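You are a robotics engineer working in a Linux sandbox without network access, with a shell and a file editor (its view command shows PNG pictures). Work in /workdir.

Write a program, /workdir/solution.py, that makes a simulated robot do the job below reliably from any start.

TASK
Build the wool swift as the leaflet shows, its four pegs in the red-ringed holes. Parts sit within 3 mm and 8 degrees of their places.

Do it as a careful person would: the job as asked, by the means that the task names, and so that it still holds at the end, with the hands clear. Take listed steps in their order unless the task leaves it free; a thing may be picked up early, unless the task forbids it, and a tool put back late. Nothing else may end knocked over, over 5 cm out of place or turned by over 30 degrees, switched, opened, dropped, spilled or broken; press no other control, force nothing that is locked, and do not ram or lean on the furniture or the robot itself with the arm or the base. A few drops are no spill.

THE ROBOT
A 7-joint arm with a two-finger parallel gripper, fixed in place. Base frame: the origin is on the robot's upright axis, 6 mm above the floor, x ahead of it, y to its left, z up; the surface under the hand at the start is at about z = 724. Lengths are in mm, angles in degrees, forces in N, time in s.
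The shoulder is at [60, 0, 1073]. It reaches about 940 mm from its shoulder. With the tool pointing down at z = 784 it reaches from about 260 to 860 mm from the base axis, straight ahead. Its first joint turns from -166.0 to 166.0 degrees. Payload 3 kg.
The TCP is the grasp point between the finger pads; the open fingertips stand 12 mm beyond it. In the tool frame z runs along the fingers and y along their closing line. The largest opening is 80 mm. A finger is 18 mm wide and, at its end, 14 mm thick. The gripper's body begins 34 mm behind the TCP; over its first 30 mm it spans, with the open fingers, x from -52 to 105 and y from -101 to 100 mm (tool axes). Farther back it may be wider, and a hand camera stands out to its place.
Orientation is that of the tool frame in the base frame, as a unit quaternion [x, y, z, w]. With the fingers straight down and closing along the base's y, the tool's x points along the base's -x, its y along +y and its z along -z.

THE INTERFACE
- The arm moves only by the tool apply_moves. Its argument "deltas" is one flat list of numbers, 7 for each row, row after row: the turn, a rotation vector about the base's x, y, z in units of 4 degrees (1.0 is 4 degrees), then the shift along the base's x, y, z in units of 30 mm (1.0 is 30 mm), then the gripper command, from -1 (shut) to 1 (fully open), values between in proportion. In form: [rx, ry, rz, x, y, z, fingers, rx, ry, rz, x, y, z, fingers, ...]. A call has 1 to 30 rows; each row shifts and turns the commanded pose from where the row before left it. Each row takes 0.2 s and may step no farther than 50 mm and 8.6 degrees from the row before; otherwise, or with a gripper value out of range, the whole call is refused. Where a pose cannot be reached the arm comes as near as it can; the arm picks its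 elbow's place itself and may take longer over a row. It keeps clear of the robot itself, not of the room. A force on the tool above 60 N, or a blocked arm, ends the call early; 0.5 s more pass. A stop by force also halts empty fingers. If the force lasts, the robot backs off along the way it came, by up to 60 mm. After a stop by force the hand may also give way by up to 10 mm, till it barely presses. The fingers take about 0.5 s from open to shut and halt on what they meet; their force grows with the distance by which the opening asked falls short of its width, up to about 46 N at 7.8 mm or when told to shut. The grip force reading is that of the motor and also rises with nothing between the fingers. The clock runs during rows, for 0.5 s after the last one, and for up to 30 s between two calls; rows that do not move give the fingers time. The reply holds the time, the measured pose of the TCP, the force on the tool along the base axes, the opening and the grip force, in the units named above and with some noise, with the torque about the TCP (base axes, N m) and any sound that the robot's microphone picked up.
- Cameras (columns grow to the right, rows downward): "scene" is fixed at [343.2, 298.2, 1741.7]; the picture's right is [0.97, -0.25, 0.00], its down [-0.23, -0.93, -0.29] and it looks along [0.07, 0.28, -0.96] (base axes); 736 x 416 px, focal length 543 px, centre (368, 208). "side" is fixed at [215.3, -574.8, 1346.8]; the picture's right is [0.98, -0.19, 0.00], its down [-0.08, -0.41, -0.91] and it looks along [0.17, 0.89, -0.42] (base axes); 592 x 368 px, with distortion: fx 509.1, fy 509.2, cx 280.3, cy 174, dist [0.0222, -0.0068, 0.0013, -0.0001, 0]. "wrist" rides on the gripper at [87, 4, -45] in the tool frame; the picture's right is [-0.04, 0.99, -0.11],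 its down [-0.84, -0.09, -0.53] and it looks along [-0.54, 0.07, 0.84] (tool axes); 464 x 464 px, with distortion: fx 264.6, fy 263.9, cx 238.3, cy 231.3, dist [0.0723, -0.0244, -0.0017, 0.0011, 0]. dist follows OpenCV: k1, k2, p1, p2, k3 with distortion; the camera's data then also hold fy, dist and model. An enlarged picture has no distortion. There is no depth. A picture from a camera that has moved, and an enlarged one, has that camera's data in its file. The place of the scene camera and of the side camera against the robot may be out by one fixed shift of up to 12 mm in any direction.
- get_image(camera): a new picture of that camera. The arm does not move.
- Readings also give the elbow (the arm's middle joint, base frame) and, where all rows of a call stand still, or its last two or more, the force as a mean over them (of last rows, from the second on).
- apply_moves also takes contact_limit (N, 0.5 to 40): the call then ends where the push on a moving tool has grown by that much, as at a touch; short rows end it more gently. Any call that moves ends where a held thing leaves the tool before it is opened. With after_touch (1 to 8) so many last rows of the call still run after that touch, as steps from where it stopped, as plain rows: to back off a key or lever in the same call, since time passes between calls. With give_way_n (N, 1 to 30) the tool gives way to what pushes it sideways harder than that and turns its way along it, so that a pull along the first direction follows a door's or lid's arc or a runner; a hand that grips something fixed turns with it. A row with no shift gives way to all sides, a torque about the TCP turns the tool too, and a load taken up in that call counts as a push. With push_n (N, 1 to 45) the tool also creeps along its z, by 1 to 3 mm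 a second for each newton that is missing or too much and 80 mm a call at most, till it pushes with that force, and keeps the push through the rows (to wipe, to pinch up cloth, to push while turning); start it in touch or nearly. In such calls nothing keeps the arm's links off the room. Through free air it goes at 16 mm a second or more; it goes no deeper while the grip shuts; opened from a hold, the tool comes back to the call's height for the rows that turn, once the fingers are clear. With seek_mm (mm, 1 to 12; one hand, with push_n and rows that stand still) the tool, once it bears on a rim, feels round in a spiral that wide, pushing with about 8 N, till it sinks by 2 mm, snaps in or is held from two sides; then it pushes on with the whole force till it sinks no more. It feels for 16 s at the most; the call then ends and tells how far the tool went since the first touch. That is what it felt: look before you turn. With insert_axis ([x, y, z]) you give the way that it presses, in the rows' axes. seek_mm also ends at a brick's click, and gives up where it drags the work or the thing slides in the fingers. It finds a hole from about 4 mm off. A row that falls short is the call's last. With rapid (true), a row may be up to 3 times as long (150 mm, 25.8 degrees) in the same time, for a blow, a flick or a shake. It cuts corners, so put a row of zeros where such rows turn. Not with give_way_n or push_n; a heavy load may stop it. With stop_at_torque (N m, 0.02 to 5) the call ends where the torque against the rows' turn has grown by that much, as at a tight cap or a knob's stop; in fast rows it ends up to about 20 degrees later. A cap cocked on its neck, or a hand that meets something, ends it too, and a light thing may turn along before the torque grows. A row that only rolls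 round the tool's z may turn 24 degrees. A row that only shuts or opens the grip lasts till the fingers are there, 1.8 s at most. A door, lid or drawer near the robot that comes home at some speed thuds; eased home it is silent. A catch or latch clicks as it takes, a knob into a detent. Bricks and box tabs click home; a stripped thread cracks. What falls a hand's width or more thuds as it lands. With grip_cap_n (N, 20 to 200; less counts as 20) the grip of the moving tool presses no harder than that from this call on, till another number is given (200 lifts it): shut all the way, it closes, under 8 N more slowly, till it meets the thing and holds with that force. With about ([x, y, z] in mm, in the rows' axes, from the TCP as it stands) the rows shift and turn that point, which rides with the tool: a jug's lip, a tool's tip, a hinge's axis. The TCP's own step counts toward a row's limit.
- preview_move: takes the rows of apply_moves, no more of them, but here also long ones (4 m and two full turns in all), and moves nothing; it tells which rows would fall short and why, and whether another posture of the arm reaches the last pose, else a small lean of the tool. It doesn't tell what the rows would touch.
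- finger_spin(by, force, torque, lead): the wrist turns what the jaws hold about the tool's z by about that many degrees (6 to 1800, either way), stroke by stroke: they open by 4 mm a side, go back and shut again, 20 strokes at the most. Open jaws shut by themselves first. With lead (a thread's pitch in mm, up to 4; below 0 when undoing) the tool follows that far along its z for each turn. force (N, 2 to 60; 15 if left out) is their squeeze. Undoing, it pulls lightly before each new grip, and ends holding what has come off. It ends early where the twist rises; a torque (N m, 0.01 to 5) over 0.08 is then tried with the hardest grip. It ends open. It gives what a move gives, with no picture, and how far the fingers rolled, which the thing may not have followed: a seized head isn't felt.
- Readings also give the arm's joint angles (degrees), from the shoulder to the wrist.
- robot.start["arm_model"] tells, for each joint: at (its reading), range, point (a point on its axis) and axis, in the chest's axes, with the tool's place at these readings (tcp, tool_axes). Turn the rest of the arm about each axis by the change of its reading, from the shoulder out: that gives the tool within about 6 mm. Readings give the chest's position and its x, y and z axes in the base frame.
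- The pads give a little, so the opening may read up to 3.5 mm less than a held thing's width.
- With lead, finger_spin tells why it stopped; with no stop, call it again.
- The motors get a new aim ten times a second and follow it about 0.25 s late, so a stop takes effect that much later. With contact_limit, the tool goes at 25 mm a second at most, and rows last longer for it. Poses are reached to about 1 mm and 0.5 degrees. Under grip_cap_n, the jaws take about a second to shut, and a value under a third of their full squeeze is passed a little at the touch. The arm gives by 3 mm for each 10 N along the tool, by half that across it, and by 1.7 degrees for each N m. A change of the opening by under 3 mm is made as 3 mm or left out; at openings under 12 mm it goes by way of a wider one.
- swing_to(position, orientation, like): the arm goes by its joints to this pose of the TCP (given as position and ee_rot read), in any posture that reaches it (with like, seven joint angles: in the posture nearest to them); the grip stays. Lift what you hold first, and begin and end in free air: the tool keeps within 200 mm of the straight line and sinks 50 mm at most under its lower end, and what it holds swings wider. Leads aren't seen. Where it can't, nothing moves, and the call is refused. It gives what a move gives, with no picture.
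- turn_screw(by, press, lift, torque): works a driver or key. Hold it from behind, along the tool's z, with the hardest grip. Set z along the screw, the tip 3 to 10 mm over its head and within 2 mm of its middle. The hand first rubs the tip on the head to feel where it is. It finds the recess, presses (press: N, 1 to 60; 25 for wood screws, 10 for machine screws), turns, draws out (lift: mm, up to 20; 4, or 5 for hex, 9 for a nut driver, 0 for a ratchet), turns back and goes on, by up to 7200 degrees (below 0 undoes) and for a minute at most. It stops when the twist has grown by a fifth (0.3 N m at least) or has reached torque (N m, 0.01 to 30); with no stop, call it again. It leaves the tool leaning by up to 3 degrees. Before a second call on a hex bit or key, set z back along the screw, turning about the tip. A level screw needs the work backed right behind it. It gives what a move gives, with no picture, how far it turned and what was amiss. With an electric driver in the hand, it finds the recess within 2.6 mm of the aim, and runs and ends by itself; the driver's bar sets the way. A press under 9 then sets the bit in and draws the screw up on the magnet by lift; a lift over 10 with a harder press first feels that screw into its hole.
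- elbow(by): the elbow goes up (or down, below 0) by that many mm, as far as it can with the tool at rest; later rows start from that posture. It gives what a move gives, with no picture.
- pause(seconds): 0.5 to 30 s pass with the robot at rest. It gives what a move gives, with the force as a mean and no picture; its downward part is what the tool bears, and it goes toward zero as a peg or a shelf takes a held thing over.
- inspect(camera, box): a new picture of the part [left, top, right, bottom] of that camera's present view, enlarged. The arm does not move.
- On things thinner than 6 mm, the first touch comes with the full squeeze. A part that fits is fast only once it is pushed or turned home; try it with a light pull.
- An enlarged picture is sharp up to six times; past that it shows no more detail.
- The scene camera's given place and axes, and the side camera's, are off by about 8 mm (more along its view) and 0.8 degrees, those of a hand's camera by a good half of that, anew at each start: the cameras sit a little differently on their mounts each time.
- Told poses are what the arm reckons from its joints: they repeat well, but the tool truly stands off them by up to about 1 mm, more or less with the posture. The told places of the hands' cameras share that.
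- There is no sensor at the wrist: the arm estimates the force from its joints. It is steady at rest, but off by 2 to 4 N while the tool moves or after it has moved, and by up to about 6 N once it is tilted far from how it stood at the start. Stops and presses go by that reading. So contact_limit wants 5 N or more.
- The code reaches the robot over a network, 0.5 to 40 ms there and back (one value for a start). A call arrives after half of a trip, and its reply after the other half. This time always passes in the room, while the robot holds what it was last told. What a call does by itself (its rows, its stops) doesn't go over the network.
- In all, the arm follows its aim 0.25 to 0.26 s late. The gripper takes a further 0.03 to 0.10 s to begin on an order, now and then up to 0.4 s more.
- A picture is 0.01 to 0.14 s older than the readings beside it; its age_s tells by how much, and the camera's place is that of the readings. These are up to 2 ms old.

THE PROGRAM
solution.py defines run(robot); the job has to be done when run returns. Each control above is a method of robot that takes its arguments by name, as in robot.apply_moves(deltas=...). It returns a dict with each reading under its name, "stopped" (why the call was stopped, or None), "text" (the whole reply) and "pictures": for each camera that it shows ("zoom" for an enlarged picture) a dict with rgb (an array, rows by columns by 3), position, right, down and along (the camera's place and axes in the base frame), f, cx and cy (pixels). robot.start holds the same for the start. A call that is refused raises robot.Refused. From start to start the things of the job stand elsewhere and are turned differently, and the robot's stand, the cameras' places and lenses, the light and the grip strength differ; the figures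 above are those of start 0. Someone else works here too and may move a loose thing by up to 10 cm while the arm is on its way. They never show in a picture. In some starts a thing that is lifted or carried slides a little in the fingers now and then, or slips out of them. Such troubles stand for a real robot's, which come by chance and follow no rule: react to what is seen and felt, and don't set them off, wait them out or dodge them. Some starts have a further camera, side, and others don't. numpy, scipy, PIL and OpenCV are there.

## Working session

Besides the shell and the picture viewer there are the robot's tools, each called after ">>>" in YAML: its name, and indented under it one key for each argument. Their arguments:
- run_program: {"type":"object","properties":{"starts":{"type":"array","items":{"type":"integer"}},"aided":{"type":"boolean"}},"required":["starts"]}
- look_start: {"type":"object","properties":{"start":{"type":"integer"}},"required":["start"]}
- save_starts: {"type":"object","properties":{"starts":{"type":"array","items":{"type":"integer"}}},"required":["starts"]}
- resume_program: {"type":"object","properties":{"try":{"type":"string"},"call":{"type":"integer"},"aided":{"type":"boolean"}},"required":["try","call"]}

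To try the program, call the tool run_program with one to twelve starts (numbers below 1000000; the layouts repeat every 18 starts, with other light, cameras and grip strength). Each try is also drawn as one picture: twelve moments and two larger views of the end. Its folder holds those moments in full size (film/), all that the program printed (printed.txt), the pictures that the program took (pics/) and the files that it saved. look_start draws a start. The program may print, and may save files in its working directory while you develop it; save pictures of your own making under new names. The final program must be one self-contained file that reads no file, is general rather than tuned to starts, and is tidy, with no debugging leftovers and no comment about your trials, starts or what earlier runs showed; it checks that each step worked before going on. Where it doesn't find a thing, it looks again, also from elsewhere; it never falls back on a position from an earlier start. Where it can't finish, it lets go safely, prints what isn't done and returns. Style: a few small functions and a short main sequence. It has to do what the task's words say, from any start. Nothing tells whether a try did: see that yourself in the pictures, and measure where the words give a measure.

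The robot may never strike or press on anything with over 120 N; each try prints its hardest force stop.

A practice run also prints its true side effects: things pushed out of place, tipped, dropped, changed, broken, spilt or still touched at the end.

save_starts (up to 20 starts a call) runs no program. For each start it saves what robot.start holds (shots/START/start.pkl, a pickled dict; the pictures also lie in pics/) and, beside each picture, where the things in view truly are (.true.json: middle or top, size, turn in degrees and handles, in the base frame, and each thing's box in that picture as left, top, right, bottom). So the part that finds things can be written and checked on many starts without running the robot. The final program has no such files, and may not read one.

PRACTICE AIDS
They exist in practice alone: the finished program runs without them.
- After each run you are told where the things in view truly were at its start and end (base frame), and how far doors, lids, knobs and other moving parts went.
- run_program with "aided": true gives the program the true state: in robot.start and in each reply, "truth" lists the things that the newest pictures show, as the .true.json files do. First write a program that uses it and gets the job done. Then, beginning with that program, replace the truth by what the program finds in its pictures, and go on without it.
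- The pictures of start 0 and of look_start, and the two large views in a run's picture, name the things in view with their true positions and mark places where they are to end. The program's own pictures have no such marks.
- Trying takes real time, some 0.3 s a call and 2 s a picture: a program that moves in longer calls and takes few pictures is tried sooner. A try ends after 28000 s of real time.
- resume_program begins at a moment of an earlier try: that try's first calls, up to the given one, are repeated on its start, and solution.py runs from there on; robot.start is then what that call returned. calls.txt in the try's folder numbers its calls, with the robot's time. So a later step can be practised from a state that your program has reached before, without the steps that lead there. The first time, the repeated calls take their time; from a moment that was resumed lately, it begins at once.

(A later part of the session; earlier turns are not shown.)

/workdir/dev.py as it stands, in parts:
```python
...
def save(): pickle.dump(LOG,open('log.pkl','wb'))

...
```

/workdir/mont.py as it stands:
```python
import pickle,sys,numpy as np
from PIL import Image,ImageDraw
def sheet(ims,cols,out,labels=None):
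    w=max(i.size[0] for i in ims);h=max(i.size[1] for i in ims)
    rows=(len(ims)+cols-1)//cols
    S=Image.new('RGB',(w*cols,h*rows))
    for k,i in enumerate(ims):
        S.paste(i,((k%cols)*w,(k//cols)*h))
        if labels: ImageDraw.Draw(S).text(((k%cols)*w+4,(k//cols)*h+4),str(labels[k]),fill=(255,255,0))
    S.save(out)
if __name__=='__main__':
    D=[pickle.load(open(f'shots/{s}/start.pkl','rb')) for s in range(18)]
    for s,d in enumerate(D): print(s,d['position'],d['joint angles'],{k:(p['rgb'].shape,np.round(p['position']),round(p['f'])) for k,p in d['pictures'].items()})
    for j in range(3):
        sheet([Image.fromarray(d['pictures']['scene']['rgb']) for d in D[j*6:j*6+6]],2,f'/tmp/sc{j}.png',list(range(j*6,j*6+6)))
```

```bash
cd /workdir && cat src/e_*.py src/f_*.py src/g_*.py; cat sm.sh lg.sh vf.py ed.py stub.py
```

```text
# ---------------------------------------------------------------- planning

IMPOSSIBLE = 100
GRIP_DEPTH = {DISC: -3, SPINDLE: 9, PEG: 8}
SLANT_GRIP = {SPINDLE: (11.7, 63.5), PEG: (8, 80)}


def shifting_holds(thing):
    """The ways to hold a lath or a fallen rod that is only to be laid down elsewhere, each with a price."""
    found = []
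    for share, lean, spin in product(np.linspace(-0.33, 0.33, 7), (0, -25, -45), (0, 180) if thing.lying else (0,)):
        if thing.lying:
            above = SLANT_GRIP[thing.shape][0] - 2.4 * (lean == 0)
            hold = downward([-above, 0, (0.5 + share) * thing.shape.height * thing.size], 0).stepped([0, 0, 0, 0, -90, 0])
        else:
            hold = downward([share * thing.shape.length, 0, 17], 0)
        found.append(((hold @ level([0, 0, 0], spin)).stepped([0, 0, 0, 0, lean, 0]), 2 * abs(share) - lean / 60))
    return found


def holds(thing):
    """The ways to hold a part for fitting it, as tool poses in its own frame, each with a price."""
    if thing.shape in LATHS:
        return [(downward([offset, 0, 15 + lean / 15], 0).stepped([0, 0, 0, 0, lean, 0]), (offset - 42) / 100 + lean / 60)
                for offset in (42, 56, 70) for lean in (0, 15)]
    if thing.lying:
        above, along = SLANT_GRIP[thing.shape]
        return [(downward([-above, 0, along * thing.size], 0).stepped([0, 0, 0, 0, -45, 0]), 0)]
    middle = downward([0, 0, thing.shape.height * thing.size - GRIP_DEPTH[thing.shape]], 0)
    return [(middle.stepped([0, 0, 0, 0, lean, 0]), abs(lean) / 20) for lean in (0, 15, -15, 30)]


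def opening_for(thing):
    return round(thing.shape.width * thing.size + 13)


def worry(margins):
    return np.sum(np.exp(-np.clip(margins, -20, None) / 6) + IMPOSSIBLE * (margins < 1))


def easiest(bench, thing, hold, hand_tops, thing_tops=None):
    """The easiest tool pose that holds the thing this way, by its symmetry, and the worry that it gives."""
    hand, options, hand_tops = bench.hand, [], hand_tops[apart(hand_tops, thing.pose.p) < 260 + 2 * hold.tilt]
    for spin in np.arange(0.0, 360, 360 if thing.lying else 180 if thing.shape in LATHS else 15):
        tool = thing.pose @ level([0, 0, 0], spin) @ hold
        body = Thing(gripper(opening_for(thing)), tool, 1.0)
        margins = [hand.slack(tool) + 5, gaps(tool, [body, hand.wrist(tool)], hand_tops), [body.corners()[4:, :, 2].min() - bench.z]]
        if thing_tops is not None and (thing.shape in LATHS or thing.lying):
            margins.append(gaps(tool, [thing], thing_tops))
        options.append((worry(np.concatenate(margins)) + abs(hand.twist(tool)[0] - 20) / 2000, tool))
    return min(options, key=lambda option: option[0])


def plan_grasp(bench, thing, loose, built, goal):
    """The worry and the grasp with which a loose part gets to its goal most easily."""
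    rest = [other for other in loose if other.tag is not thing.tag]
    best, tops, loose_tops = (np.inf, None), bench.tops(rest + built), bench.tops(rest)
    for hold, price in shifting_holds(thing) if goal.tag is thing.tag else holds(thing):
        if price < best[0]:
            taking, tool = easiest(bench, thing, hold, tops)
            cost = price + taking + easiest(bench, goal, hold, tops, loose_tops)[0]
            best = (cost, tool) if cost < best[0] else best
    return best


def plan_step(bench, loose, built, goal):
    """The worry, the loose part and the grasp that serve this goal best."""
    options = [(*plan_grasp(bench, thing, loose, built, goal), thing) for thing in loose if thing.shape is goal.shape]
    cost, tool, thing = min(options, key=lambda option: option[0])
    return cost, thing, tool


def swift_at(site, size):
    """All parts in their places, in the order of the leaflet."""
    places = [(0, 0, 0), (0, 0, 90), (0, 3, 0), (0, 20, 0), (0, 40, 0), (0, 40, 90)]
    places += [(PEG_HOLES[1], 58 - TENON, yaw) for yaw in (0, 180, 90, 270)]
    return [Thing(shape, site @ level([0, 0, z * size], yaw) @ level([out * size, 0, 0]), size)
            for shape, (out, z, yaw) in zip(PARTS, places)]


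def site_worry(bench, site, limit):
    """Goes through the whole job in thought; gives up once the worry passes the limit."""
    loose, built, total = list(bench.loose), [], 0.0
    for goal in swift_at(site, bench.size):
        if goal.shape is BASE_BAR and any(thing.pose is site for thing in loose):
            cost, thing = 0, next(thing for thing in loose if thing.pose is site)
        else:
            cost, thing, _ = plan_step(bench, loose, built, goal)
        if goal.shape in BARS:
            cost += 15 * bench.overhangs(goal)
        loose.remove(thing)
        built.append(goal)
        total += cost
        if total > limit:
            break
    return total


def roomy_sites(bench, count):
    """Places and turns on the table where the bars and arms have most room, well spread out."""
    area = bench.area[np.abs(apart(bench.area, bench.hand.shoulder) - 570) < 130]
    points, yaws = np.repeat(area, 18, 0), np.tile(np.arange(0.0, 180, 10), len(area))
    room = np.full(len(points), 60.0)
    for k, (half, yaw, above) in enumerate(((135, 0, 0), (135, 90, 0), (195, 0, 32), (195, 90, 32))):
        gone = (BASE_BAR,) if k == 0 else (*BARS, SPINDLE) if above else BARS
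        tops = np.vstack([bench.tops([thing for thing in bench.loose if thing.shape not in gone]), bench.edge])
        line = points[:, None] + np.linspace(-half, half, 13)[:, None] * bearing(yaws + yaw)[:, None]
        room = np.minimum(room, cKDTree(tops[tops[:, 2] > bench.z + above - 1, :2]).query(line[..., :2])[0].min(1) - 22)
    room -= np.abs(apart(points, bench.hand.shoulder) - 560) / 10
    sites = []
    for _ in range(count):
        best = room.argmax()
        sites.append(level(points[best], yaws[best]).lifted_to(bench.z))
        room[(apart(points, points[best]) < 35) & (np.abs(wrap(yaws - yaws[best], 180)) < 25)] = -np.inf
    return sites


def choose_site(bench):
    """Where to build: on the base bar as it lies if there is room round it, or else in the easiest place."""
    site = next(thing.pose for thing in bench.loose if thing.shape is BASE_BAR)
    least = site_worry(bench, site, np.inf) - 0.5
    for other in roomy_sites(bench, 40):
        cost = site_worry(bench, other, least)
        if cost < least:
            site, least = other, cost
    return site


def beds_for(bench, thing):
    """Places to which a part may be shifted: a lath close by, a fallen rod into the open."""
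    if not thing.lying:
        return [level(thing.pose([along, across, 0]), thing.pose.yaw).lifted_to(bench.z)
                for along in range(-120, 121, 60) for across in range(-90, 91, 30)]
    spots = bench.area[np.abs(apart(bench.area, bench.hand.shoulder) - 600) < 160]
    room = cKDTree(np.vstack([bench.tops(), bench.edge])[:, :2]).query(spots[:, :2])[0]
    return [laid_down(thing.shape, level(spot, bench.hand.azimuth(spot) + spin).lifted_to(bench.z), thing.size).pose
            for spot in spots[np.argsort(-room)[:60:10]] for spin in (-60, 60, 120)]


def plan_shift(bench, thing, goal):
    """For a part that cannot be fitted from where it lies: the worry, a better place and the grasp to get it there."""
    options = [(np.inf, thing, None)]
    for bed in map(thing.at, beds_for(bench, thing)):
        if not bench.overhangs(bed):
            cost, tool = plan_grasp(bench, thing, bench.loose, bench.built, bed)
            options.append((cost + plan_grasp(bench, bed, bench.loose, bench.built, goal)[0], bed, tool))
    return min(options, key=lambda option: option[0])


# ---------------------------------------------------------------- taking parts

SEEN = 0.45


def sight(bench, thing, tool):
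    """Looks at a loose part from above its grasp and notes just where it is."""
    if thing.lying:
        tool = downward(thing.middle, bench.hand.azimuth(thing.middle))
    bench.travel(bench.stand(tool.moved((110 if thing.shape in LATHS else 60) * Z)))
    bench.hand.grip(80)
    seen = fit([bench.look(thing.points(), 25)], thing, thing.play(3, 0.2, 1))
    bench.forget(thing)
    if seen.support < SEEN:
        raise Setback(f"the {thing.shape.name} is not where it was")
    bench.loose.append(seen)
    return seen


def regard_held(hand):
    """Sees how the part lies in the fingers: about as it did, unless it has clearly slid."""
    points = hand.pose(hand.held.points())
    view = hand.look(points[apart(points, hand.pose(35 * X)) < 70])
    fingers, thing = view.screens
    seen = fit([view], thing, [2, 0.5, 1.5, 0.3, 1, 0.3] if thing.shape in LATHS else [1.5, 0.5, 1.5, 0.3, 0.3, 0])
    if seen.support < 0.8:
        slid = best_fit([view], [thing.at(thing.pose.moved(-drop * Z)) for drop in (0, 8, 16)],
                        [6, 0.5, 4, 0.5, 6, 0.5] if thing.shape in LATHS else [5, 3, 4, 3, 5, 0])
        seen = slid if slid.support > seen.support + 0.08 else seen
    if seen.support < SEEN:
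        raise Setback(f"the {thing.shape.name} cannot be made out in the fingers")
    hand.held = seen.at(fingers.pose.inv() @ seen.pose)


def grasp(bench, thing, tool):
    """Shuts the fingers on a loose part and lifts it."""
    hand, width = bench.hand, thing.shape.width * thing.size
    hand.grip(opening_for(thing))
    bench.travel(tool.moved(35 * Z))
    bench.forget(thing)
    hand.move(tool, 4, contact_limit=10)
    hand.grip(0)
    if not 0.6 * width - 1 < hand.width < width + 2:
        hand.grip(opening_for(thing))
        hand.move(tool.moved(40 * Z), 10)
        raise Setback(f"the fingers missed the {thing.shape.name}")
    spin = 0 if thing.shape in LATHS or thing.lying else heading(tool.R[:, 1] @ thing.pose.R) - 90
    inside = hand.pose.inv() @ thing.pose @ level([0, 0, 0], spin)
    hand.held = replace(thing, pose=inside.moved(-inside.p[1] * Y), sunk=-1.0)
    hand.move(tool.moved(30 * Z), 6, contact_limit=20)


def take(bench, goal):
    """Picks up the part that is to go to the goal, or, if it lies awkwardly, to a better place first."""
    thing = bench.home = sight(bench, *plan_step(bench, bench.loose, bench.built, goal)[1:])
    cost, tool = plan_grasp(bench, thing, bench.loose, bench.built, goal)
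    bench.shifting = cost >= IMPOSSIBLE and (thing.lying or thing.shape in LATHS)
    if bench.shifting:
        cost, bench.home, tool = plan_shift(bench, thing, goal)
    if cost >= IMPOSSIBLE:
        bench.forget(thing)
        raise Setback(f"there is no room to take and fit the {thing.shape.name}")
    grasp(bench, thing, tool)


# ---------------------------------------------------------------- fitting parts

ENTRY = {BASE_BAR: 2, CROSS_BAR: 20, SPINDLE: 17, DISC: 51, LOWER_ARM: 31, UPPER_ARM: 31, PEG: TENON}
BEARERS = ((), (0,), (0, 1), (0, 1), (0, 1), (4,), (4,), (4,), (5,), (5,))
PROBES = np.vstack([np.zeros(3), 1.8 * bearing(np.arange(0.0, 360, 72))])


def place_of(bench, index):
    """Where the part of this step belongs, by what is built; the arms are free to turn."""
    anchor = bench.built[4 if index > 4 else 0].pose if bench.built else bench.site
    return swift_at(anchor.lifted_to(bench.z), bench.size)[index]


def ringed_hole(views, arm, side):
    """The middle of the red-ringed hole at one end of an arm, as a distance along it."""
    def greenness_round(at):
        ring = arm.points(circle(9, arm.shape.height, side * at))
        tones = [sample(view.green, view.project(ring[None])[0])[0][view.sees(ring, 3, arm.tag)] for view in views]
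        return np.concatenate([*tones, [0.0]]).mean()
    return side * min(PEG_HOLES, key=greenness_round)


def refit(bench, views, bearers):
    """Finds built laths again in new pictures; of two crossed ones, each tells the shift across it."""
    for index in bearers:
        thing = bench.built[index]
        seen = fit(views, thing, [3 * (len(bearers) == 1), 3, 0.3, 0.2, 0.2, 1.5])
        if seen.support >= SEEN:
            bench.follow(thing, seen)
        elif index == bearers[0] or len(measure(views, thing, 1)[0]) > 40:
            bench.astray = True
            raise Setback(f"the {thing.shape.name} is not where it was put")


def seat(bench, views, index):
    """Where the part of this step belongs, by the pictures of the laths that bear it, and where it enters."""
    refit(bench, views, BEARERS[index])
    bearer, goal = bench.built[BEARERS[index][0]], place_of(bench, index)
    if goal.shape is PEG:
        side = np.sign(bearer.pose.inv()(goal.pose.p)[0])
        goal = goal.at(bearer.pose @ level(bench.size * np.array([ringed_hole(views, bearer, side), 0, 18 - TENON])))
    if goal.shape in (DISC, LOWER_ARM):
        leaning = fit(views, bench.built[2], [0.7, 0.7, 0, 2, 2, 0])
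        if leaning.support >= SEEN:
            return goal, leaning.top - goal.pose.p
    return goal, ENTRY[goal.shape] * bench.size * Z


def from_both_sides(bench, tool, point):
    views = []
    for side in (-65, 65):
        bench.travel(bench.stand(tool.stepped([-20, side, 0, 0, 0, 0])))
        views.append(bench.look(point, 80))
    return views


def tool_for(bench, goal):
    """The tool pose that puts the held part at the goal."""
    return easiest(bench, goal, bench.hand.held.pose.inv(), bench.tops(), bench.tops(bench.loose))[1]


def release(hand):
    thing, hand.held = hand.held, None
    hand.grip(opening_for(thing))
    hand.move(hand.pose.moved(40 * Z), 8)


def lower(bench, goal, entry):
    """Lowers the held part to the goal, feeling round if it catches; `entry` leads from there to where it enters."""
    hand = bench.hand
    bench.travel(bench.stand(tool_for(bench, goal).moved(entry + 16 * Z)))
    regard_held(hand)
    tool = tool_for(bench, goal)
    for probe in PROBES:
        hand.move(tool.moved(probe + entry + 4 * Z), 10)
        hand.settle(tool.moved(probe + entry))
        hand.push(tool.moved(probe / 2 - (0 if goal.shape is PEG or goal.lying else 1.5) * Z), 2, contact_limit=7)
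        if hand.pose.p[2] < tool.p[2] + 2.5:
            hand.settle(tool.moved(probe / 2))
            return release(hand)
        hand.move(hand.pose.lifted_to(tool.p[2] + entry[2] + 8), 5)
    raise Setback(f"the {goal.shape.name} did not go in")


def put_down(bench):
    """Sets the held part down in the place that was noted when it was taken."""
    lower(bench, bench.home, max(bench.home.sunk + 2, 2) * Z)
    bench.loose.append(bench.home)


def check_part(bench, views, index):
    """Sees whether the newest part sits in its place; if not, it counts as loose again."""
    thing = bench.built[index]
    with suppress(Setback):
        refit(bench, views, BEARERS[index])
        thing = bench.built[index]
        seen = fit(views, thing, [2, 2, 2, 1.5, 1.5, 1.5 if thing.shape in LATHS else 0])
        if seen.support >= SEEN and not index:
            return bench.follow(thing, seen)
        if seen.support >= SEEN and misfit(seen, thing) <= 2.5:
            return
        bench.loose += [seen] * (seen.support >= SEEN)
    del bench.built[index]
    raise Setback(f"the {thing.shape.name} does not sit in its place")


def fit_in(bench):
    """Looks at the held part's seat, lowers the part into it, and looks whether it sits right."""
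    hand, index = bench.hand, len(bench.built)
    goal, entry = place_of(bench, index), ENTRY[PARTS[index]] * bench.size * Z
    regard_held(hand)
    if index:
        tool = tool_for(bench, goal).moved(entry + 20 * Z)
        goal, entry = seat(bench, from_both_sides(bench, tool, goal.pose.p + entry / 2), index)
    lower(bench, goal, entry)
    bench.built.append(goal)
    hand.grip(80)
    check_part(bench, from_both_sides(bench, hand.pose.stepped([0, 0, -40, 0, 0, 0]), goal.middle), index)


def find_swift(bench):
    """Looks for what is built so far from high up, after it was not where it had been."""
    key = [thing for thing in bench.built if thing.shape in LATHS][-1]
    views = bench.look_from(key.top, [(spin, (0, side, 280), 350) for spin, side in ((-40, 90), (40, -90))])
    points = grid(key.pose.p, 400, 4, key.top[2] - 8)
    strips = find_strips(greenness(views, points) < WOOD_TONE, points, key.shape.length * key.size, key.shape.width * key.size + 3, 5)
    guesses = [key.at(level(strip.p, key.pose.yaw + wrap(strip.yaw - key.pose.yaw, 180)).lifted_to(key.pose.p[2]))
               for _, strip in strips if apart(strip.p, key.pose.p) < 130 and abs(wrap(strip.yaw - key.pose.yaw, 180)) < 45]
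    plain = replace(key.shape, rims=key.shape.rims[1:])
    seen = best_fit(views, [replace(guess, shape=plain) for guess in (key, *guesses)], [8, 5, 0, 0, 0, 2])
    if seen.support < SEEN:
        raise Setback("what was built is not to be found")
    bench.follow(key, seen)
    bench.astray = False


# ---------------------------------------------------------------- the job

TRIES_PER_STEP = 14


def fetch(bench):
    """Takes the part for the next step into the hand, unless it sits in its place already."""
    if bench.missing():
        take_stock(bench)
    at_hand = [thing for thing in bench.loose if thing.shape is PARTS[len(bench.built)]]
    if not at_hand or (bench.missing() and not bench.built):
        raise Setback("not found: " + ", ".join(shape.name for shape in bench.missing()))
    if not bench.built:
        bench.site = choose_site(bench)
    goal = place_of(bench, len(bench.built))
    nearest = min(at_hand, key=lambda thing: misfit(thing, goal))
    if misfit(nearest, goal) < 1.5:
        bench.forget(nearest)
        bench.built.append(goal)
    else:
        take(bench, goal)


def work(bench):
    """Works at the next step of the leaflet."""
    hand = bench.hand
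    if bench.astray:
        find_swift(bench)
    if not hand.held:
        fetch(bench)
    if hand.held and bench.shifting:
        put_down(bench)
    elif hand.held:
        fit_in(bench)


def start_afresh(bench):
    """Empties the hand and forgets where the loose parts are, so that all is looked at anew."""
    if bench.hand.held:
        put_down(bench)
    if len(bench.built) == 1:
        bench.built = []
    bench.loose, bench.astray = [], bool(bench.built)


def withdraw(bench):
    """Sets down whatever is still held and takes the hand up, clear of everything."""
    hand = bench.hand
    with suppress(Setback, hand.robot.Refused):
        if hand.held:
            put_down(bench)
    with suppress(Setback, hand.robot.Refused):
        if hand.held:
            hand.push(hand.pose.lifted_to(bench.z + 12), 3, contact_limit=7)
            release(hand)
    with suppress(Setback, hand.robot.Refused):
        hand.move(bench.stand(hand.pose.lifted_to(max(hand.pose.p[2], bench.z + 330))))


def run(robot):
    bench, tries = Bench(Hand(robot)), Counter()
    while (step := len(bench.built)) < len(PARTS) and tries[step] < TRIES_PER_STEP:
        tries[step] += 1
        try:
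            if tries[step] % 5 == 0:
                start_afresh(bench)
            work(bench)
        except (Setback, robot.Refused) as setback:
            print(f"Setback with the {PARTS[step].name}: {setback}")
    withdraw(bench)
    undone = [shape.name for shape in PARTS[len(bench.built):]]
    print("Not fitted: " + ", ".join(undone) if undone else "The wool swift is built.")
#!/bin/bash
# summary of runs: sm.sh 014
for d in /workdir/runs/$1*; do echo "## $(basename $d): $(grep -c . $d/calls.txt) calls; $(grep 'CAL' $d/log.txt | sed 's/.*sup=/sup=/' | tr '\n' ' ') $(grep SITE $d/log.txt | cut -c1-70| tr '\n' ' ')"; echo "   misfit: $(grep misfit $d/log.txt | awk '{printf "%s ",$2}')"; grep -E 'Setback|Error|Traceback|END' $d/log.txt | cut -c1-150 | uniq -c | sed 's/^ */   /'; done
#!/bin/bash
# lg.sh RUN from to : log lines between two call numbers
f=$(ls /workdir/runs/$1/log.txt /workdir/runs/$1/printed.txt 2>/dev/null | head -1)
awk -v a=$2 -v b=$3 'match($0,/^      \[[0-9]+\]/){n=substr($0,8,RLENGTH-8)+0} n>=a&&n<=b' $f | sed -E 's/ e=\[[^]]*\]//; s/ +/ /g; s/stopped in row/row/; s/the force on the tool changed by.*/force/; s/t=[0-9.]+ //' | { if [ -z "$4" ]; then sed 's/ j=\[[^]]*\]//'; else cat; fi; } | cut -c1-200
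# usage: vf.py RUN cols fitindex...   -> /tmp/s.png
import sys,glob; from dev import *
def load(run): return pickle.load(open(f'runs/{run}/log.pkl','rb'))
def getfit(L,i):
    who,ns,scr,t0,spread,r=L['fits'][i]; vs=[]
    for n,sc in zip(ns,scr):
        v=fat(L['views'][n]); v.screens=[unpack(t) for t in sc]; vs.append(v)
    return who,vs,unpack(t0),spread,unpack(r)
if __name__=='__main__':
    L=load(sys.argv[1]); ims=[];lab=[]
    for i in sys.argv[3:]:
        if i[0]=='v': ims.append(Image.fromarray(L['views'][int(i[1:])]['rgb'])); lab.append(i); continue
        who,vs,t0,spread,r=getfit(L,int(i))
        for v in vs: ims.append(overlay(sol,v,[r])); lab.append(f"#{i} {who} v{v.n} {r.shape.name} {r.support:.2f}")
    sheet(ims,int(sys.argv[2]),'/tmp/s.png',lab)
def sub(f,a,b):
    f=f if '.' in f else __import__('glob').glob(f'/workdir/src/{f}_*.py')[0]
    s=open(f).read(); assert s.count(a)==1,(f,a,s.count(a)); open(f,'w').write(s.replace(a,b))
def cut(f,a,b,new):
    f=f if '.' in f else __import__('glob').glob(f'/workdir/src/{f}_*.py')[0]
    s=open(f).read(); i=s.index(a); j=s.index(b,i) if b else len(s); open(f,'w').write(s[:i]+new+s[j:])
import sys; sys.path.insert(0,'/workdir')
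from dev import *
def run(robot): drive(robot)
```

```bash
cd /workdir && ls runs | tail -14; ./sm.sh 021 | head -120
```

```text
019_start9
020_start17
021_start13
021_start17
021_start19
021_start20
021_start24
021_start26
021_start27
021_start28
021_start29
021_start30
021_start33
021_start34
## 021_start13: 398 calls; sup=0.99 size 1.0543 fix [-5.94  3.37  6.01  0.06 -0.17 -0.17]  SITE [380.  400.1 731. ] 0.0 2.904173593665281 46.07862734794617 
   misfit: 0.92 0.36 0.59 0.63 0.37 0.64 0.56 0.32 0.36 
   1 Setback with the peg: the peg slipped out of the fingers
   1 Setback with the peg: the arm did not get to [ 297.  419. 1061.] (None)
   1 END built 10 cpu 45.932830636
## 021_start17: 432 calls; sup=0.99 size 1.0554 fix [ 2.23 -3.91  3.2   0.34  0.16 -0.43]  SITE [503.72 307.76 735.25] 106.6633194045778 3.224145027057504 23.404 
   misfit: 0.6 0.5 0.29 0.43 0.36 0.54 0.48 
   1 Setback with the cross bar: the arm did not get to [624.  78. 751.] (stopped in row 7: the force on the tool changed by as much as was asked; the comm
   1 Setback with the peg: the peg slipped out of the fingers
   1 Setback with the peg: the arm did not get to [ 434.  489. 1066.] (None)
   1 Setback with the peg: the peg slipped out of the fingers
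   1 Setback with the peg: the arm did not get to [ 641.  116. 1066.] (None)
   1 Setback with the peg: the peg slipped out of the fingers
   1 Setback with the peg: the arm did not get to [ 356.  290. 1066.] (None)
   1 Setback with the peg: the arm did not get to [ 558.  151. 1206.] (None)
   1 Setback with the peg: the arm did not get to [ 496.  217. 1077.] (None)
   1 END built 8 cpu 50.933225339
## 021_start19: 315 calls; sup=0.98 size 0.9842 fix [-1.68 -0.15 -8.52 -0.25 -0.02 -0.22]  SITE [352.13 507.27 728.7 ] 128.09343792154368 2.8892774042952207 25.4 
   misfit: 1.46 
   1 Setback with the spindle: the spindle slipped out of the fingers
   4 Setback with the spindle: not found: spindle
   1 END built 2 cpu 52.136562769
## 021_start20: 532 calls; sup=0.90 size 0.94 fix [-2.68  0.03 -0.47  0.25  0.24 -0.31]  SITE [433.03 507.37 727.94] 94.35710488083134 2.590268689931241 22.194 
   misfit: 0.37 0.41 0.76 0.1 0.5 0.4 0.73 
   1 Setback with the spacer disc: the arm did not get to [484. 295. 750.] (stopped in row 10: the force on the tool changed by as much as was asked; the c
   1 Setback with the peg: the peg slipped out of the fingers
   1 Setback with the peg: the arm did not get to [ 444.  377. 1058.] (None)
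   1 Setback with the peg: the peg slipped out of the fingers
   1 Setback with the peg: the arm did not get to [ 509.  408. 1058.] (None)
   3 Setback with the peg: there is no room to take and fit the peg
   1 END built 8 cpu 74.515381604
## 021_start24: 239 calls; sup=0.95 size 0.9889 fix [-4.39  0.46  2.51 -0.27 -0.08  0.02]  SITE [381.17 515.64 736.6 ] 48.592814089310714 2.777908274392154 39.51 
   misfit: 0.41 
   1 Setback with the cross bar: the arm did not get to [429. 260. 752.] (stopped in row 7: the force on the tool changed by as much as was asked; the comm
   1 Setback with the spindle: the spindle slipped out of the fingers
   1 Setback with the spindle: the arm did not get to [ 508.  364. 1067.] (None)
   1 Setback with the spindle: the spindle did not go in
   1 Setback with the spindle: the spindle slipped out of the fingers
   1 END built 2 cpu 39.251278247
## 021_start26: 328 calls; sup=0.91 size 0.987 fix [ 0.22 -4.4   3.73 -0.35  0.25  0.71]  SITE [260.1 500.  732.9] 150.0 2.5197305615332226 30.368239402770996 
   misfit: 0.77 
   1 Setback with the spindle: the spindle slipped out of the fingers
   1 Setback with the spindle: the arm did not get to [ 340.  503. 1063.] (None)
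   3 Setback with the spindle: not found: spindle
   1 END built 2 cpu 50.417079725
## 021_start27: 297 calls; sup=0.98 size 0.9757 fix [-0.41  4.58  7.62  0.54 -0.07  0.28]  SITE [500.1  20.1 735.4] 40.0 2.986678227614466 42.882893562316895 
   misfit: 0.37 
   1 Setback with the spindle: the spindle slipped out of the fingers
   1 Setback with the spindle: the arm did not get to [ 546.  -30. 1065.] (None)
   3 Setback with the spindle: not found: spindle
   1 END built 2 cpu 55.796970161
## 021_start28: 91 calls; sup=0.98 size 1.0162 fix [-1.65 -1.94 -0.83 -0.24 -0.23  0.35]  SITE [260.1 519.9 734.4] 59.99999999999999 3.096835528418366 47.331775 
   misfit: 
   5 Setback with the base bar: the base bar cannot be made out in the fingers
   1 END built 0 cpu 37.143431797
## 021_start29: 309 calls; sup=0.98 size 1.0254 fix [-0.    3.34  3.92 -0.2  -0.06 -0.18]  SITE [359.7 399.9 727.1] 89.99999999999999 3.018129014961737 22.592482 
   misfit: 0.36 
   1 Setback with the spindle: the spindle slipped out of the fingers
   1 Setback with the spindle: the arm did not get to [ 568.  263. 1057.] (None)
   3 Setback with the spindle: not found: spindle
   1 END built 2 cpu 50.482292214
## 021_start30: 96 calls; sup=0.94 size 0.93 fix [ 1.65  0.78  3.64 -0.36  0.1   0.07]  SITE [378.67 497.99 732.32] 27.420595052372974 317.7052863493134 39.91 
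   misfit: 
   5 Setback with the cross bar: the cross bar cannot be made out in the fingers
   1 END built 1 cpu 32.679409545
## 021_start33: 367 calls; sup=0.96 size 0.9664 fix [-4.18 -1.13 -0.99  0.22 -0.36  0.04]  SITE [259.9 579.8 725. ] 70.0 3.16326056514895 21.098737001419067 
   misfit: 0.53 0.33 0.7 0.44 1.19 
   1 Setback with the peg: the peg slipped out of the fingers
   1 Setback with the peg: the arm did not get to [ 392.  678. 1055.] (None)
   3 Setback with the peg: there is no room to take and fit the peg
   1 END built 6 cpu 50.035661258
## 021_start34: 582 calls; sup=0.98 size 1.0184 fix [ 3.17  4.01  6.64 -0.3  -0.02  0.06]  SITE [480.2 440.  737.9] 50.00000000000001 3.0177457131855605 46.60019 
   misfit: 0.89 0.41 0.74 0.51 0.82 0.51 0.74 0.47 0.34 
   1 Setback with the upper arm: the upper arm slipped out of the fingers
   1 Setback with the peg: the peg slipped out of the fingers
   1 Setback with the peg: the arm did not get to [ 666.  452. 1068.] (None)
   1 Setback with the peg: the peg slipped out of the fingers
   1 Setback with the peg: the arm did not get to [ 355.  558. 1068.] (None)
   1 Setback with the peg: the peg slipped out of the fingers
   1 Setback with the peg: the arm did not get to [ 656.  479. 1068.] (None)
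   1 END built 10 cpu 69.084695515
```

```bash
cd /workdir && ./lg.sh 021_start28 66 91; echo; ./lg.sh 021_start30 68 96
```

```text
 [66] apply n=10 p=[549.3, 283.5, 942.4] F=[-1.7, -1.5, -0.8] w=80.0 
 [68] apply n=9 p=[531.8, 293.7, 942.7] F=[0.2, -0.9, -0.1] w=80.0 
 fit#27 find_standing [65, 67, 69] spindle p=[534.11 273.4 738.4 ] yaw=0.0 tilsup=0.69 d=[0.11 0.4 0. ] [0. 0. 0.]
 fit#28 find_standing [65, 67, 69] spindle p=[549.6 333.42 738.4 ] yaw=0.0 tilsup=0.26 d=[-1.2 -0.48 -0. ] [0. 0. 0.]
 fit#29 find_standing [65, 67, 69] spindle p=[522.78 267.48 738.4 ] yaw=0.0 tilsup=0.43 d=[0.68 0.78 0. ] [0. 0. 0.]
 fit#30 find_standing [65, 67, 69] spindle p=[522.08 280.45 738.4 ] yaw=0.0 tilsup=0.39 d=[ 1.38 -0.25 -0. ] [0. 0. 0.]
 fit#31 find_standing [65, 67, 69] spacer disc p=[535.74 272.17 734.4 ] yaw=0.0 tilsup=0.29 d=[-1.06 1.27 0. ] [0. 0. 0.]
 fit#32 find_standing [65, 67, 69] spacer disc p=[452.53 244.08 734.4 ] yaw=0.0 tilsup=0.93 d=[-0.97 -0.22 0. ] [0. 0. 0.]
 fit#33 find_standing [65, 67, 69] spacer disc p=[520.16 285.39 734.4 ] yaw=0.0 tilsup=0.27 d=[0.16 0.49 0. ] [0. 0. 0.]
 fit#34 find_standing [65, 67, 69] spacer disc p=[611.84 244.62 734.4 ] yaw=0.0 tilsup=0.11 d=[-0.56 1.02 0. ] [0. 0. 0.]
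SITE [260.1 519.9 734.4] 59.99999999999999 3.096835528418366 47.3317756652832
 [70] apply n=12 p=[152.0, 473.2, 859.1] F=[-0.7, 0.1, -0.9] w=80.0 
 fit#35 sight [71] base bar p=[193.46 464.18 734.04] yaw=167.2 tilsup=0.98 d=[ 0.28 -0.25 0.02] [0. 0. 0.05]
 [72] apply n=2 p=[151.9, 473.7, 859.3] F=[-0.8, -0.7, -0.6] w=58.0 
 [73] apply n=3 p=[152.3, 473.5, 784.3] F=[-2.2, 0.5, 0.4] w=58.0 
 [74] apply {'contact_limit': 10} n=10 p=[151.7, 473.3, 749.1] F=[-1.3, 0.2, 0.2] w=58.0 
 [75] apply n=2 p=[151.6, 473.2, 749.1] F=[-2.5, -0.3, 1.6] w=45.0 
 [76] apply {'contact_limit': 20} n=6 p=[152.6, 473.5, 779.2] F=[-1.2, -1.1, -2.2] w=45.0 
 fit#36 regard_held [77] base bar p=[195.62 462.52 765.41] yaw=166.8 tilsup=0.22 d=[-1.49 0.9 0.72] [-0.04 1.49 -0.39]
 fit#37 regard_held [77] base bar p=[198.25 461.58 764.33] yaw=165.6 tilsup=0.27 d=[-4.26 1.22 -0.36] [-0.2 -0.02 -1.53]
 fit#38 regard_held [77] base bar p=[196.79 462.76 762.82] yaw=166.8 tilsup=0.26 d=[-2.59 0.46 6.13] [-0.1 -2.74 -0.32]
 fit#39 regard_held [77] base bar p=[193.39 464.5 757.06] yaw=167.2 tilsup=0.21 d=[ 1.12 -0.47 8.39] [ 0.03 2.18 -0.01]
Setback with the base bar: the base bar cannot be made out in the fingers
== call 77: step 0 base bar
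 fit#40 regard_held [78] base bar p=[192.03 463.71 765.67] yaw=166.7 tilsup=0.20 d=[2.24 0.63 0.98] [-0.04 1.54 -0.43]
 fit#41 regard_held [78] base bar p=[196.25 462.2 764.29] yaw=165.6 tilsup=0.25 d=[-2.21 1.15 -0.4 ] [-0.2 0.01 -1.54]
 fit#42 regard_held [78] base bar p=[201.72 461.72 762.6 ] yaw=167.0 tilsup=0.23 d=[-7.65 0.46 5.91] [-0.07 -3.28 -0.11]
 fit#43 regard_held [78] base bar p=[195.83 463.95 757.37] yaw=167.4 tilsup=0.13 d=[-1.41 -0.37 8.69] [0.05 1.18 0.26]
Setback with the base bar: the base bar cannot be made out in the fingers
== call 78: step 0 base bar
 fit#44 regard_held [79] base bar p=[194.52 463.11 765.67] yaw=166.8 tilsup=0.23 d=[-0.22 0.68 0.98] [-0.03 1.68 -0.35]
 fit#45 regard_held [79] base bar p=[201.23 460.97 764.32] yaw=165.6 tilsup=0.24 d=[-7.23 1.28 -0.39] [-0.24 -0.03 -1.55]
 fit#46 regard_held [79] base bar p=[190.19 464.9 762.11] yaw=167.3 tilsup=0.22 d=[ 4.39 -0.06 5.44] [ 0.03 -3.79 0.2 ]
 fit#47 regard_held [79] base bar p=[194.86 464.52 756.2 ] yaw=167.4 tilsup=0.14 d=[-0.24 -0.71 7.52] [0.12 1.4 0.19]
Setback with the base bar: the base bar cannot be made out in the fingers
== call 79: step 0 base bar
 fit#48 regard_held [80] base bar p=[195.14 463.14 765.92] yaw=166.8 tilsup=0.22 d=[-0.92 0.5 1.23] [-0.01 1.88 -0.35]
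 fit#49 regard_held [80] base bar p=[203.26 460.44 764.38] yaw=165.6 tilsup=0.22 d=[-9.43 1.32 -0.33] [-0.19 -0.11 -1.58]
 fit#50 regard_held [80] base bar p=[193.24 464.04 762.24] yaw=167.0 tilsup=0.24 d=[1.13 0.1 5.55] [-0.02 -3.17 -0.1 ]
 fit#51 regard_held [80] base bar p=[194.73 463.75 757.19] yaw=166.9 tilsup=0.13 d=[-0.38 0.07 8.51] [-0.01 4.09 -0.25]
Setback with the base bar: the base bar cannot be made out in the fingers
 [81] apply n=2 p=[151.4, 473.5, 766.7] F=[-2.0, -0.4, -1.1] w=45.0 
 fit#52 regard_held [82] base bar p=[193.43 463.12 752.43] yaw=166.8 tilsup=0.18 d=[-0.47 0.67 0.97] [-0.03 1.6 -0.39]
 fit#53 regard_held [82] base bar p=[196.56 461.9 751.05] yaw=165.6 tilsup=0.20 d=[-3.8 1.16 -0.39] [-0.18 -0.07 -1.58]
 fit#54 regard_held [82] base bar p=[193.23 463.75 749.19] yaw=167.2 tilsup=0.19 d=[-0.1 0.1 5.72] [-0.03 -3.59 0.04]
 fit#55 regard_held [82] base bar p=[193.28 464.47 744.05] yaw=167.2 tilsup=0.25 d=[ 0.03 -0.62 8.58] [ 0.09 1.17 -0.04]
Setback with the base bar: the base bar cannot be made out in the fingers
 [83] apply n=2 p=[151.5, 473.5, 766.9] F=[-2.1, -0.4, -1.2] w=45.0 
 fit#56 regard_held [84] base bar p=[193.68 463.22 752.7 ] yaw=166.9 tilsup=0.20 d=[-0.69 0.54 1.04] [-0.02 1.93 -0.32]
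 fit#57 regard_held [84] base bar p=[197.11 461.78 751.22] yaw=165.6 tilsup=0.24 d=[-4.36 1.18 -0.42] [-0.18 -0.09 -1.56]
 fit#58 regard_held [84] base bar p=[191.34 464.4 749.07] yaw=167.3 tilsup=0.25 d=[ 1.89 -0.09 5.39] [-0.01 -3.66 0.1 ]
 fit#59 regard_held [84] base bar p=[189.69 464.74 743.57] yaw=167.0 tilsup=0.16 d=[ 3.58 -0.06 7.88] [-0.03 4.71 -0.12]
 [85] apply {'contact_limit': 7} n=8 p=[151.4, 474.1, 749.5] F=[-2.6, 0.0, -2.0] w=45.0 STOP row 8: force
 [86] apply n=2 p=[151.4, 474.2, 749.5] F=[-1.1, -1.3, 0.0] w=58.0 
 [87] apply n=7 p=[151.7, 474.2, 789.5] F=[-1.3, 1.2, -0.7] w=58.0 
 [88] apply n=8 p=[151.5, 474.0, 1064.6] F=[-2.1, 0.3, -1.8] w=58.0 
Not fitted: base bar, cross bar, spindle, spacer disc, lower arm, upper arm, peg, peg, peg, peg
 [89] apply n=17 p=[303.5, 285.4, 1154.4] F=[-0.3, 1.0, -2.2] w=58.0 
END built 0 cpu 37.143431797

 [69] apply n=19 p=[678.9, 155.2, 940.7] F=[-0.5, -0.2, -0.1] w=80.0 
 [71] apply n=10 p=[683.9, 175.1, 940.5] F=[-0.1, 0.3, 1.3] w=80.0 
 [73] apply n=10 p=[668.8, 189.2, 940.9] F=[0.8, -0.5, -0.9] w=80.0 
 fit#31 find_standing [70, 72, 74] spacer disc p=[660.79 168.89 732.7 ] yaw=0.0 tilsup=0.94 d=[-0.11 0.49 0. ] [0. 0. 0.]
 fit#32 find_standing [70, 72, 74] spacer disc p=[603.42 245.71 732.7 ] yaw=0.0 tilsup=0.13 d=[-0.78 1.01 0. ] [0. 0. 0.]
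 fit#33 find_standing [70, 72, 74] spacer disc p=[700.5 179.87 732.7 ] yaw=0.0 tilsup=0.08 d=[1.8 0.97 0. ] [0. 0. 0.]
 fit#34 find_standing [70, 72, 74] spacer disc p=[689.34 197.5 732.7 ] yaw=0.0 tilsup=0.08 d=[0.44 1.1 0. ] [0. 0. 0.]
SITE [378.67 497.99 732.32] 27.420595052372974 317.7052863493134 39.915913581848145
== call 74: step 1 cross bar
 [75] apply n=23 p=[508.9, 358.6, 856.9] F=[-0.6, -0.9, 0.5] w=80.0 
 fit#35 sight [76] cross bar p=[537.4 405.66 732.19] yaw=56.7 tilsup=0.98 d=[-0.42 0.41 -0.01] [0. 0. 0.03]
 [77] apply n=2 p=[508.6, 358.5, 856.7] F=[-0.1, -0.9, 0.4] w=54.1 
 [78] apply n=3 p=[507.8, 358.3, 781.6] F=[0.3, 0.2, 0.0] w=54.1 
 [79] apply {'contact_limit': 10} n=10 p=[507.5, 358.8, 747.4] F=[-0.9, -0.1, 0.0] w=54.1 
 [80] apply n=2 p=[507.6, 358.5, 747.3] F=[-1.4, -0.4, 0.7] w=40.6 
 [81] apply {'contact_limit': 20} n=6 p=[507.0, 358.4, 776.9] F=[-1.2, -0.4, -0.5] w=40.6 
 fit#36 regard_held [82] cross bar p=[537.82 403.54 761.59] yaw=55.7 tilsup=0.29 d=[-0.67 -0.86 -0.07] [ 0.04 -0.14 -0.94]
 fit#37 regard_held [82] cross bar p=[535.41 400.11 761.64] yaw=55.6 tilsup=0.30 d=[-4.87 -0.73 -0.03] [ 0.09 -0.03 -1.1 ]
 fit#38 regard_held [82] cross bar p=[533.68 397.57 761.62] yaw=55.6 tilsup=0.27 d=[-7.97 -0.63 7.93] [ 0.11 -0.11 -1.09]
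 fit#39 regard_held [82] cross bar p=[538.66 406.87 748.99] yaw=56.5 tilsup=0.10 d=[2.56 0.29 3.33] [-0.05 8.92 -0.16]
Setback with the cross bar: the cross bar cannot be made out in the fingers
== call 82: step 1 cross bar
 fit#40 regard_held [83] cross bar p=[538.48 404.5 761.62] yaw=55.7 tilsup=0.27 d=[ 0.49 -0.88 -0.04] [ 0.04 -0.04 -0.93]
 fit#41 regard_held [83] cross bar p=[535.29 399.92 761.61] yaw=55.6 tilsup=0.30 d=[-5.08 -0.73 -0.07] [ 0.1 -0.11 -1.09]
 fit#42 regard_held [83] cross bar p=[536.53 401.74 761.6 ] yaw=55.6 tilsup=0.33 d=[-2.91 -0.72 7.93] [ 0.11 -0.09 -1.09]
 fit#43 regard_held [83] cross bar p=[535.15 401.15 746.79] yaw=56.8 tilsup=0.10 d=[-4.14 0.07 1.12] [0.01 9.73 0.03]
Setback with the cross bar: the cross bar cannot be made out in the fingers
== call 83: step 1 cross bar
 fit#44 regard_held [84] cross bar p=[537.89 403.63 761.5 ] yaw=55.7 tilsup=0.30 d=[-0.56 -0.86 -0.06] [ 0.04 -0.09 -0.94]
 fit#45 regard_held [84] cross bar p=[537.71 403.45 761.51] yaw=55.6 tilsup=0.32 d=[-0.81 -0.8 -0.06] [ 0.12 -0.12 -1.08]
 fit#46 regard_held [84] cross bar p=[533.6 397.46 761.51] yaw=55.6 tilsup=0.27 d=[-8.1 -0.62 7.92] [ 0.1 -0.11 -1.1 ]
 fit#47 regard_held [84] cross bar p=[534.81 400.7 747.69] yaw=56.8 tilsup=0.12 d=[-4.7 0.12 2.11] [0.01 8.99 0.04]
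Setback with the cross bar: the cross bar cannot be made out in the fingers
== call 84: step 1 cross bar
 fit#48 regard_held [85] cross bar p=[537.67 403.46 761.53] yaw=55.8 tilsup=0.31 d=[-0.77 -0.85 -0.04] [ 0.04 -0.06 -0.92]
 fit#49 regard_held [85] cross bar p=[535.11 399.8 761.53] yaw=55.6 tilsup=0.33 d=[-5.23 -0.72 -0.05] [ 0.09 -0.09 -1.09]
 fit#50 regard_held [85] cross bar p=[540.32 407.43 761.51] yaw=55.6 tilsup=0.29 d=[ 3.99 -0.84 7.96] [ 0.12 -0.11 -1.09]
 fit#51 regard_held [85] cross bar p=[536.78 404.47 753.86] yaw=56.6 tilsup=0.12 d=[-0.44 0.49 8.29] [-0.09 8.75 -0.07]
Setback with the cross bar: the cross bar cannot be made out in the fingers
 [86] apply n=3 p=[506.4, 359.3, 820.8] F=[-0.4, 0.5, -1.6] w=40.6 
 fit#52 regard_held [87] cross bar p=[537.57 404.13 805.82] yaw=55.8 tilsup=0.33 d=[-0.6 -0.87 -0.12] [ 0.04 -0.27 -0.89]
 fit#53 regard_held [87] cross bar p=[537.47 404.1 805.88] yaw=55.6 tilsup=0.34 d=[-0.68 -0.81 -0.07] [ 0.11 -0.13 -1.07]
 fit#54 regard_held [87] cross bar p=[536.64 402.89 805.85] yaw=55.6 tilsup=0.33 d=[-2.15 -0.79 7.91] [ 0.12 -0.16 -1.08]
 fit#55 regard_held [87] cross bar p=[537.62 406.08 796.39] yaw=56.7 tilsup=0.11 d=[1.05 0.15 6.45] [-0.02 8.1 -0.01]
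Setback with the cross bar: the cross bar cannot be made out in the fingers
 [88] apply n=2 p=[506.4, 359.3, 820.6] F=[-0.3, 0.4, -1.4] w=40.6 
 fit#56 regard_held [89] cross bar p=[537.1 403.37 805.65] yaw=55.8 tilsup=0.33 d=[-1.42 -0.84 -0.09] [ 0.04 -0.11 -0.91]
 fit#57 regard_held [89] cross bar p=[536.03 401.92 805.66] yaw=55.6 tilsup=0.32 d=[-3.22 -0.75 -0.08] [ 0.13 -0.11 -1.08]
 fit#58 regard_held [89] cross bar p=[536.02 401.9 805.66] yaw=55.6 tilsup=0.32 d=[-3.23 -0.76 7.92] [ 0.12 -0.09 -1.08]
 fit#59 regard_held [89] cross bar p=[534.8 401.19 795.1 ] yaw=56.6 tilsup=0.13 d=[-4.5 -0.13 5.37] [ 0.04 9.4 -0.11]
 [90] apply {'contact_limit': 7} n=27 p=[506.7, 359.1, 747.2] F=[-1.0, -0.6, -1.3] w=40.6 STOP row 27: force
 [91] apply n=2 p=[506.6, 359.1, 747.2] F=[-0.3, -0.7, -0.4] w=53.8 
 [92] apply n=7 p=[506.7, 359.1, 787.8] F=[0.2, -0.2, -0.2] w=53.8 
 [93] apply n=8 p=[506.9, 359.4, 1062.9] F=[0.1, -1.1, -0.3] w=53.8 
Not fitted: cross bar, spindle, spacer disc, lower arm, upper arm, peg, peg, peg, peg
 [94] apply n=25 p=[298.0, 371.4, 1151.6] F=[-1.3, 0.2, 0.6] w=53.8 
END built 1 cpu 32.679409545
```

```bash
cd /workdir && python3 vf.py 021_start28 2 36 v77 && cp /tmp/s.png /tmp/s1.png && python3 vf.py 021_start30 2 36 v82 && python3 -c "
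from PIL import Image
a=Image.open('/tmp/s1.png');b=Image.open('/tmp/s.png');c=Image.new('RGB',(a.width,a.height+b.height));c.paste(a);c.paste(b,(0,a.height));c.save('/tmp/s.png');print(c.size)"; cat dbg.py
```

```text
(928, 928)
import numpy as np,cv2,pickle
from PIL import Image
from mont import sheet
def overlay(S,view,things,k=1):
    im=cv2.resize(view.rgb,None,fx=k,fy=k,interpolation=cv2.INTER_CUBIC).copy()
    for t in things:
        l,n,r=S.model_edges(view,t)
        for p,rr in zip(view.project(t.points(l))[0],r):
            q=np.rint((p+.5)*k-.5).astype(int); cv2.circle(im,(int(q[0]),int(q[1])),1,(0,255,255) if rr else (255,120,255),-1)
    return Image.fromarray(im)
def plan_picture(S,bench,extra=(),k=0.4):
    W=int(1500*k); im=np.full((W,W,3),255,np.uint8)
    px=lambda p:np.rint(np.c_[(p[:,0]+400)*k,(1150-p[:,1]-(0 if bench.area[:,1].mean()>250 else 400))*k]).astype(np.int32)
    for q in px(bench.edge): cv2.circle(im,tuple(map(int,q)),0,(0,160,0),-1)
    for q,z in zip(px(bench.fixed),bench.fixed[:,2]-bench.z): cv2.circle(im,tuple(map(int,q)),1,(int(min(255,z)),0,int(max(0,255-z))),-1)
    for ts,c in ((bench.parts(),(120,70,0)),(extra,(255,0,255))):
        for t in ts:
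            for so in t.shape.solids: cv2.polylines(im,[cv2.convexHull(px(t.points(so)))],True,c,1)
            if t.shape in S.LATHS: cv2.putText(im,t.shape.name[0],tuple(map(int,px(t.points([[100,0,0]]))[0])),0,.5,c,1)
    for r in (10,780): cv2.circle(im,tuple(map(int,px(np.array([[60,0,0.]]))[0])),int(r*k),(150,150,150),1)
    return Image.fromarray(im)
```

View /tmp/s.png

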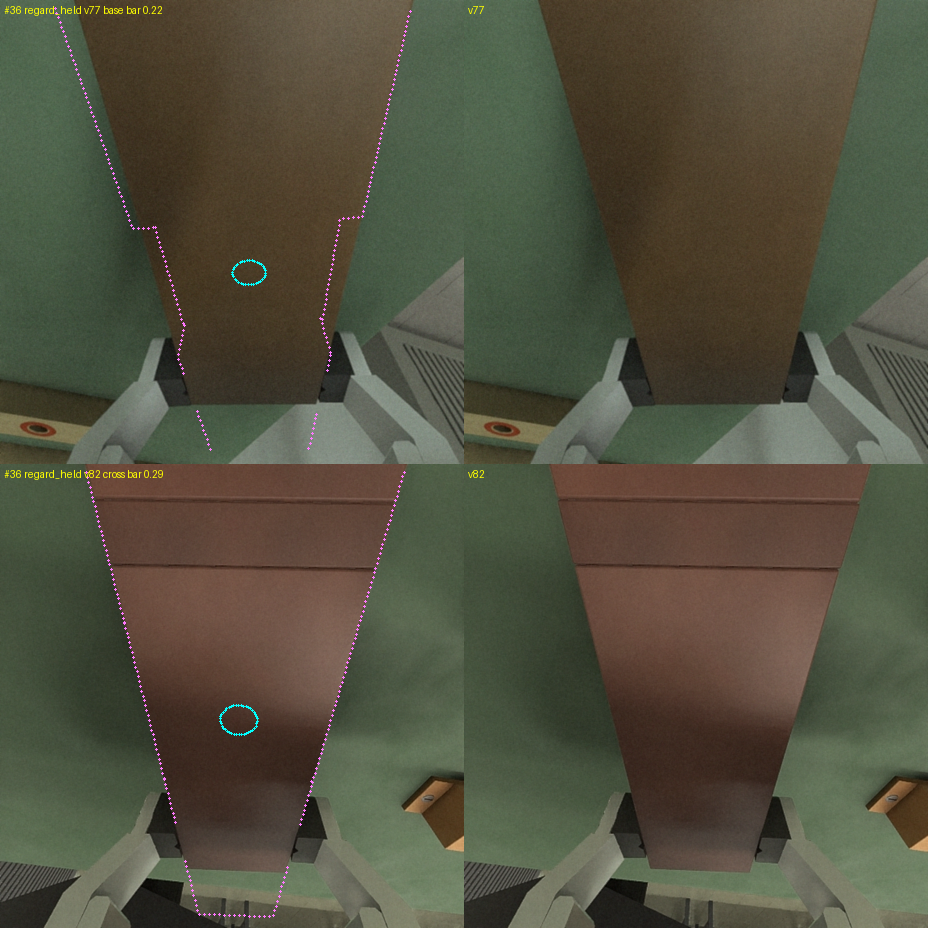

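```bash
cd /workdir && ls runs/021_start19 runs/021_start19/film; for s in 19 24 26 27 29; do grep DROP runs/021_start$s/log.txt; done; cat runs/021_start19/printed.txt | head; python3 -c "
from PIL import Image
import glob
from mont import sheet
ims=[];lab=[]
for s in (19,26,27,29):
    f=sorted(glob.glob(f'runs/021_start{s}/film/*'))
    ims.append(Image.open(f[-1])); lab.append(str(s)); print(f[-3:],ims[-1].size)
"; cat mont.py
```

```text
runs/021_start19:
calls.txt
film
film.png
log.pkl
log.txt
pics
plan.png
printed.txt
solution.py

runs/021_start19/film:
00_0s.png
01_36s.png
02_53s.png
03_83s.png
04_113s.png
05_146s.png
06_185s.png
07_221s.png
08_273s.png
09_344s.png
10_403s.png
11_503s.png
DROP spindle [507.4, 363.9, 838.5]
DROP spindle [340.3, 502.8, 834.6]
DROP spindle [546.1, -30.2, 836.0]
DROP spindle [568.0, 263.3, 830.9]
built 2 misfit 1.5 | 112:spindle slipped | 156:not found: spindle | 200:not found: spindle | 244:not found: spindle | 311:not found: spindle
['runs/021_start19/film/09_344s.png', 'runs/021_start19/film/10_403s.png', 'runs/021_start19/film/11_503s.png'] (640, 400)
['runs/021_start26/film/09_338s.png', 'runs/021_start26/film/10_400s.png', 'runs/021_start26/film/11_496s.png'] (640, 400)
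['runs/021_start27/film/09_320s.png', 'runs/021_start27/film/10_400s.png', 'runs/021_start27/film/11_473s.png'] (640, 400)
['runs/021_start29/film/09_329s.png', 'runs/021_start29/film/10_390s.png', 'runs/021_start29/film/11_481s.png'] (640, 400)
import pickle,sys,numpy as np
from PIL import Image,ImageDraw
def sheet(ims,cols,out,labels=None):
    w=max(i.size[0] for i in ims);h=max(i.size[1] for i in ims)
    rows=(len(ims)+cols-1)//cols
    S=Image.new('RGB',(w*cols,h*rows))
    for k,i in enumerate(ims):
        S.paste(i,((k%cols)*w,(k//cols)*h))
        if labels: ImageDraw.Draw(S).text(((k%cols)*w+4,(k//cols)*h+4),str(labels[k]),fill=(255,255,0))
    S.save(out)
if __name__=='__main__':
    D=[pickle.load(open(f'shots/{s}/start.pkl','rb')) for s in range(18)]
    for s,d in enumerate(D): print(s,d['position'],d['joint angles'],{k:(p['rgb'].shape,np.round(p['position']),round(p['f'])) for k,p in d['pictures'].items()})
    for j in range(3):
        sheet([Image.fromarray(d['pictures']['scene']['rgb']) for d in D[j*6:j*6+6]],2,f'/tmp/sc{j}.png',list(range(j*6,j*6+6)))
```

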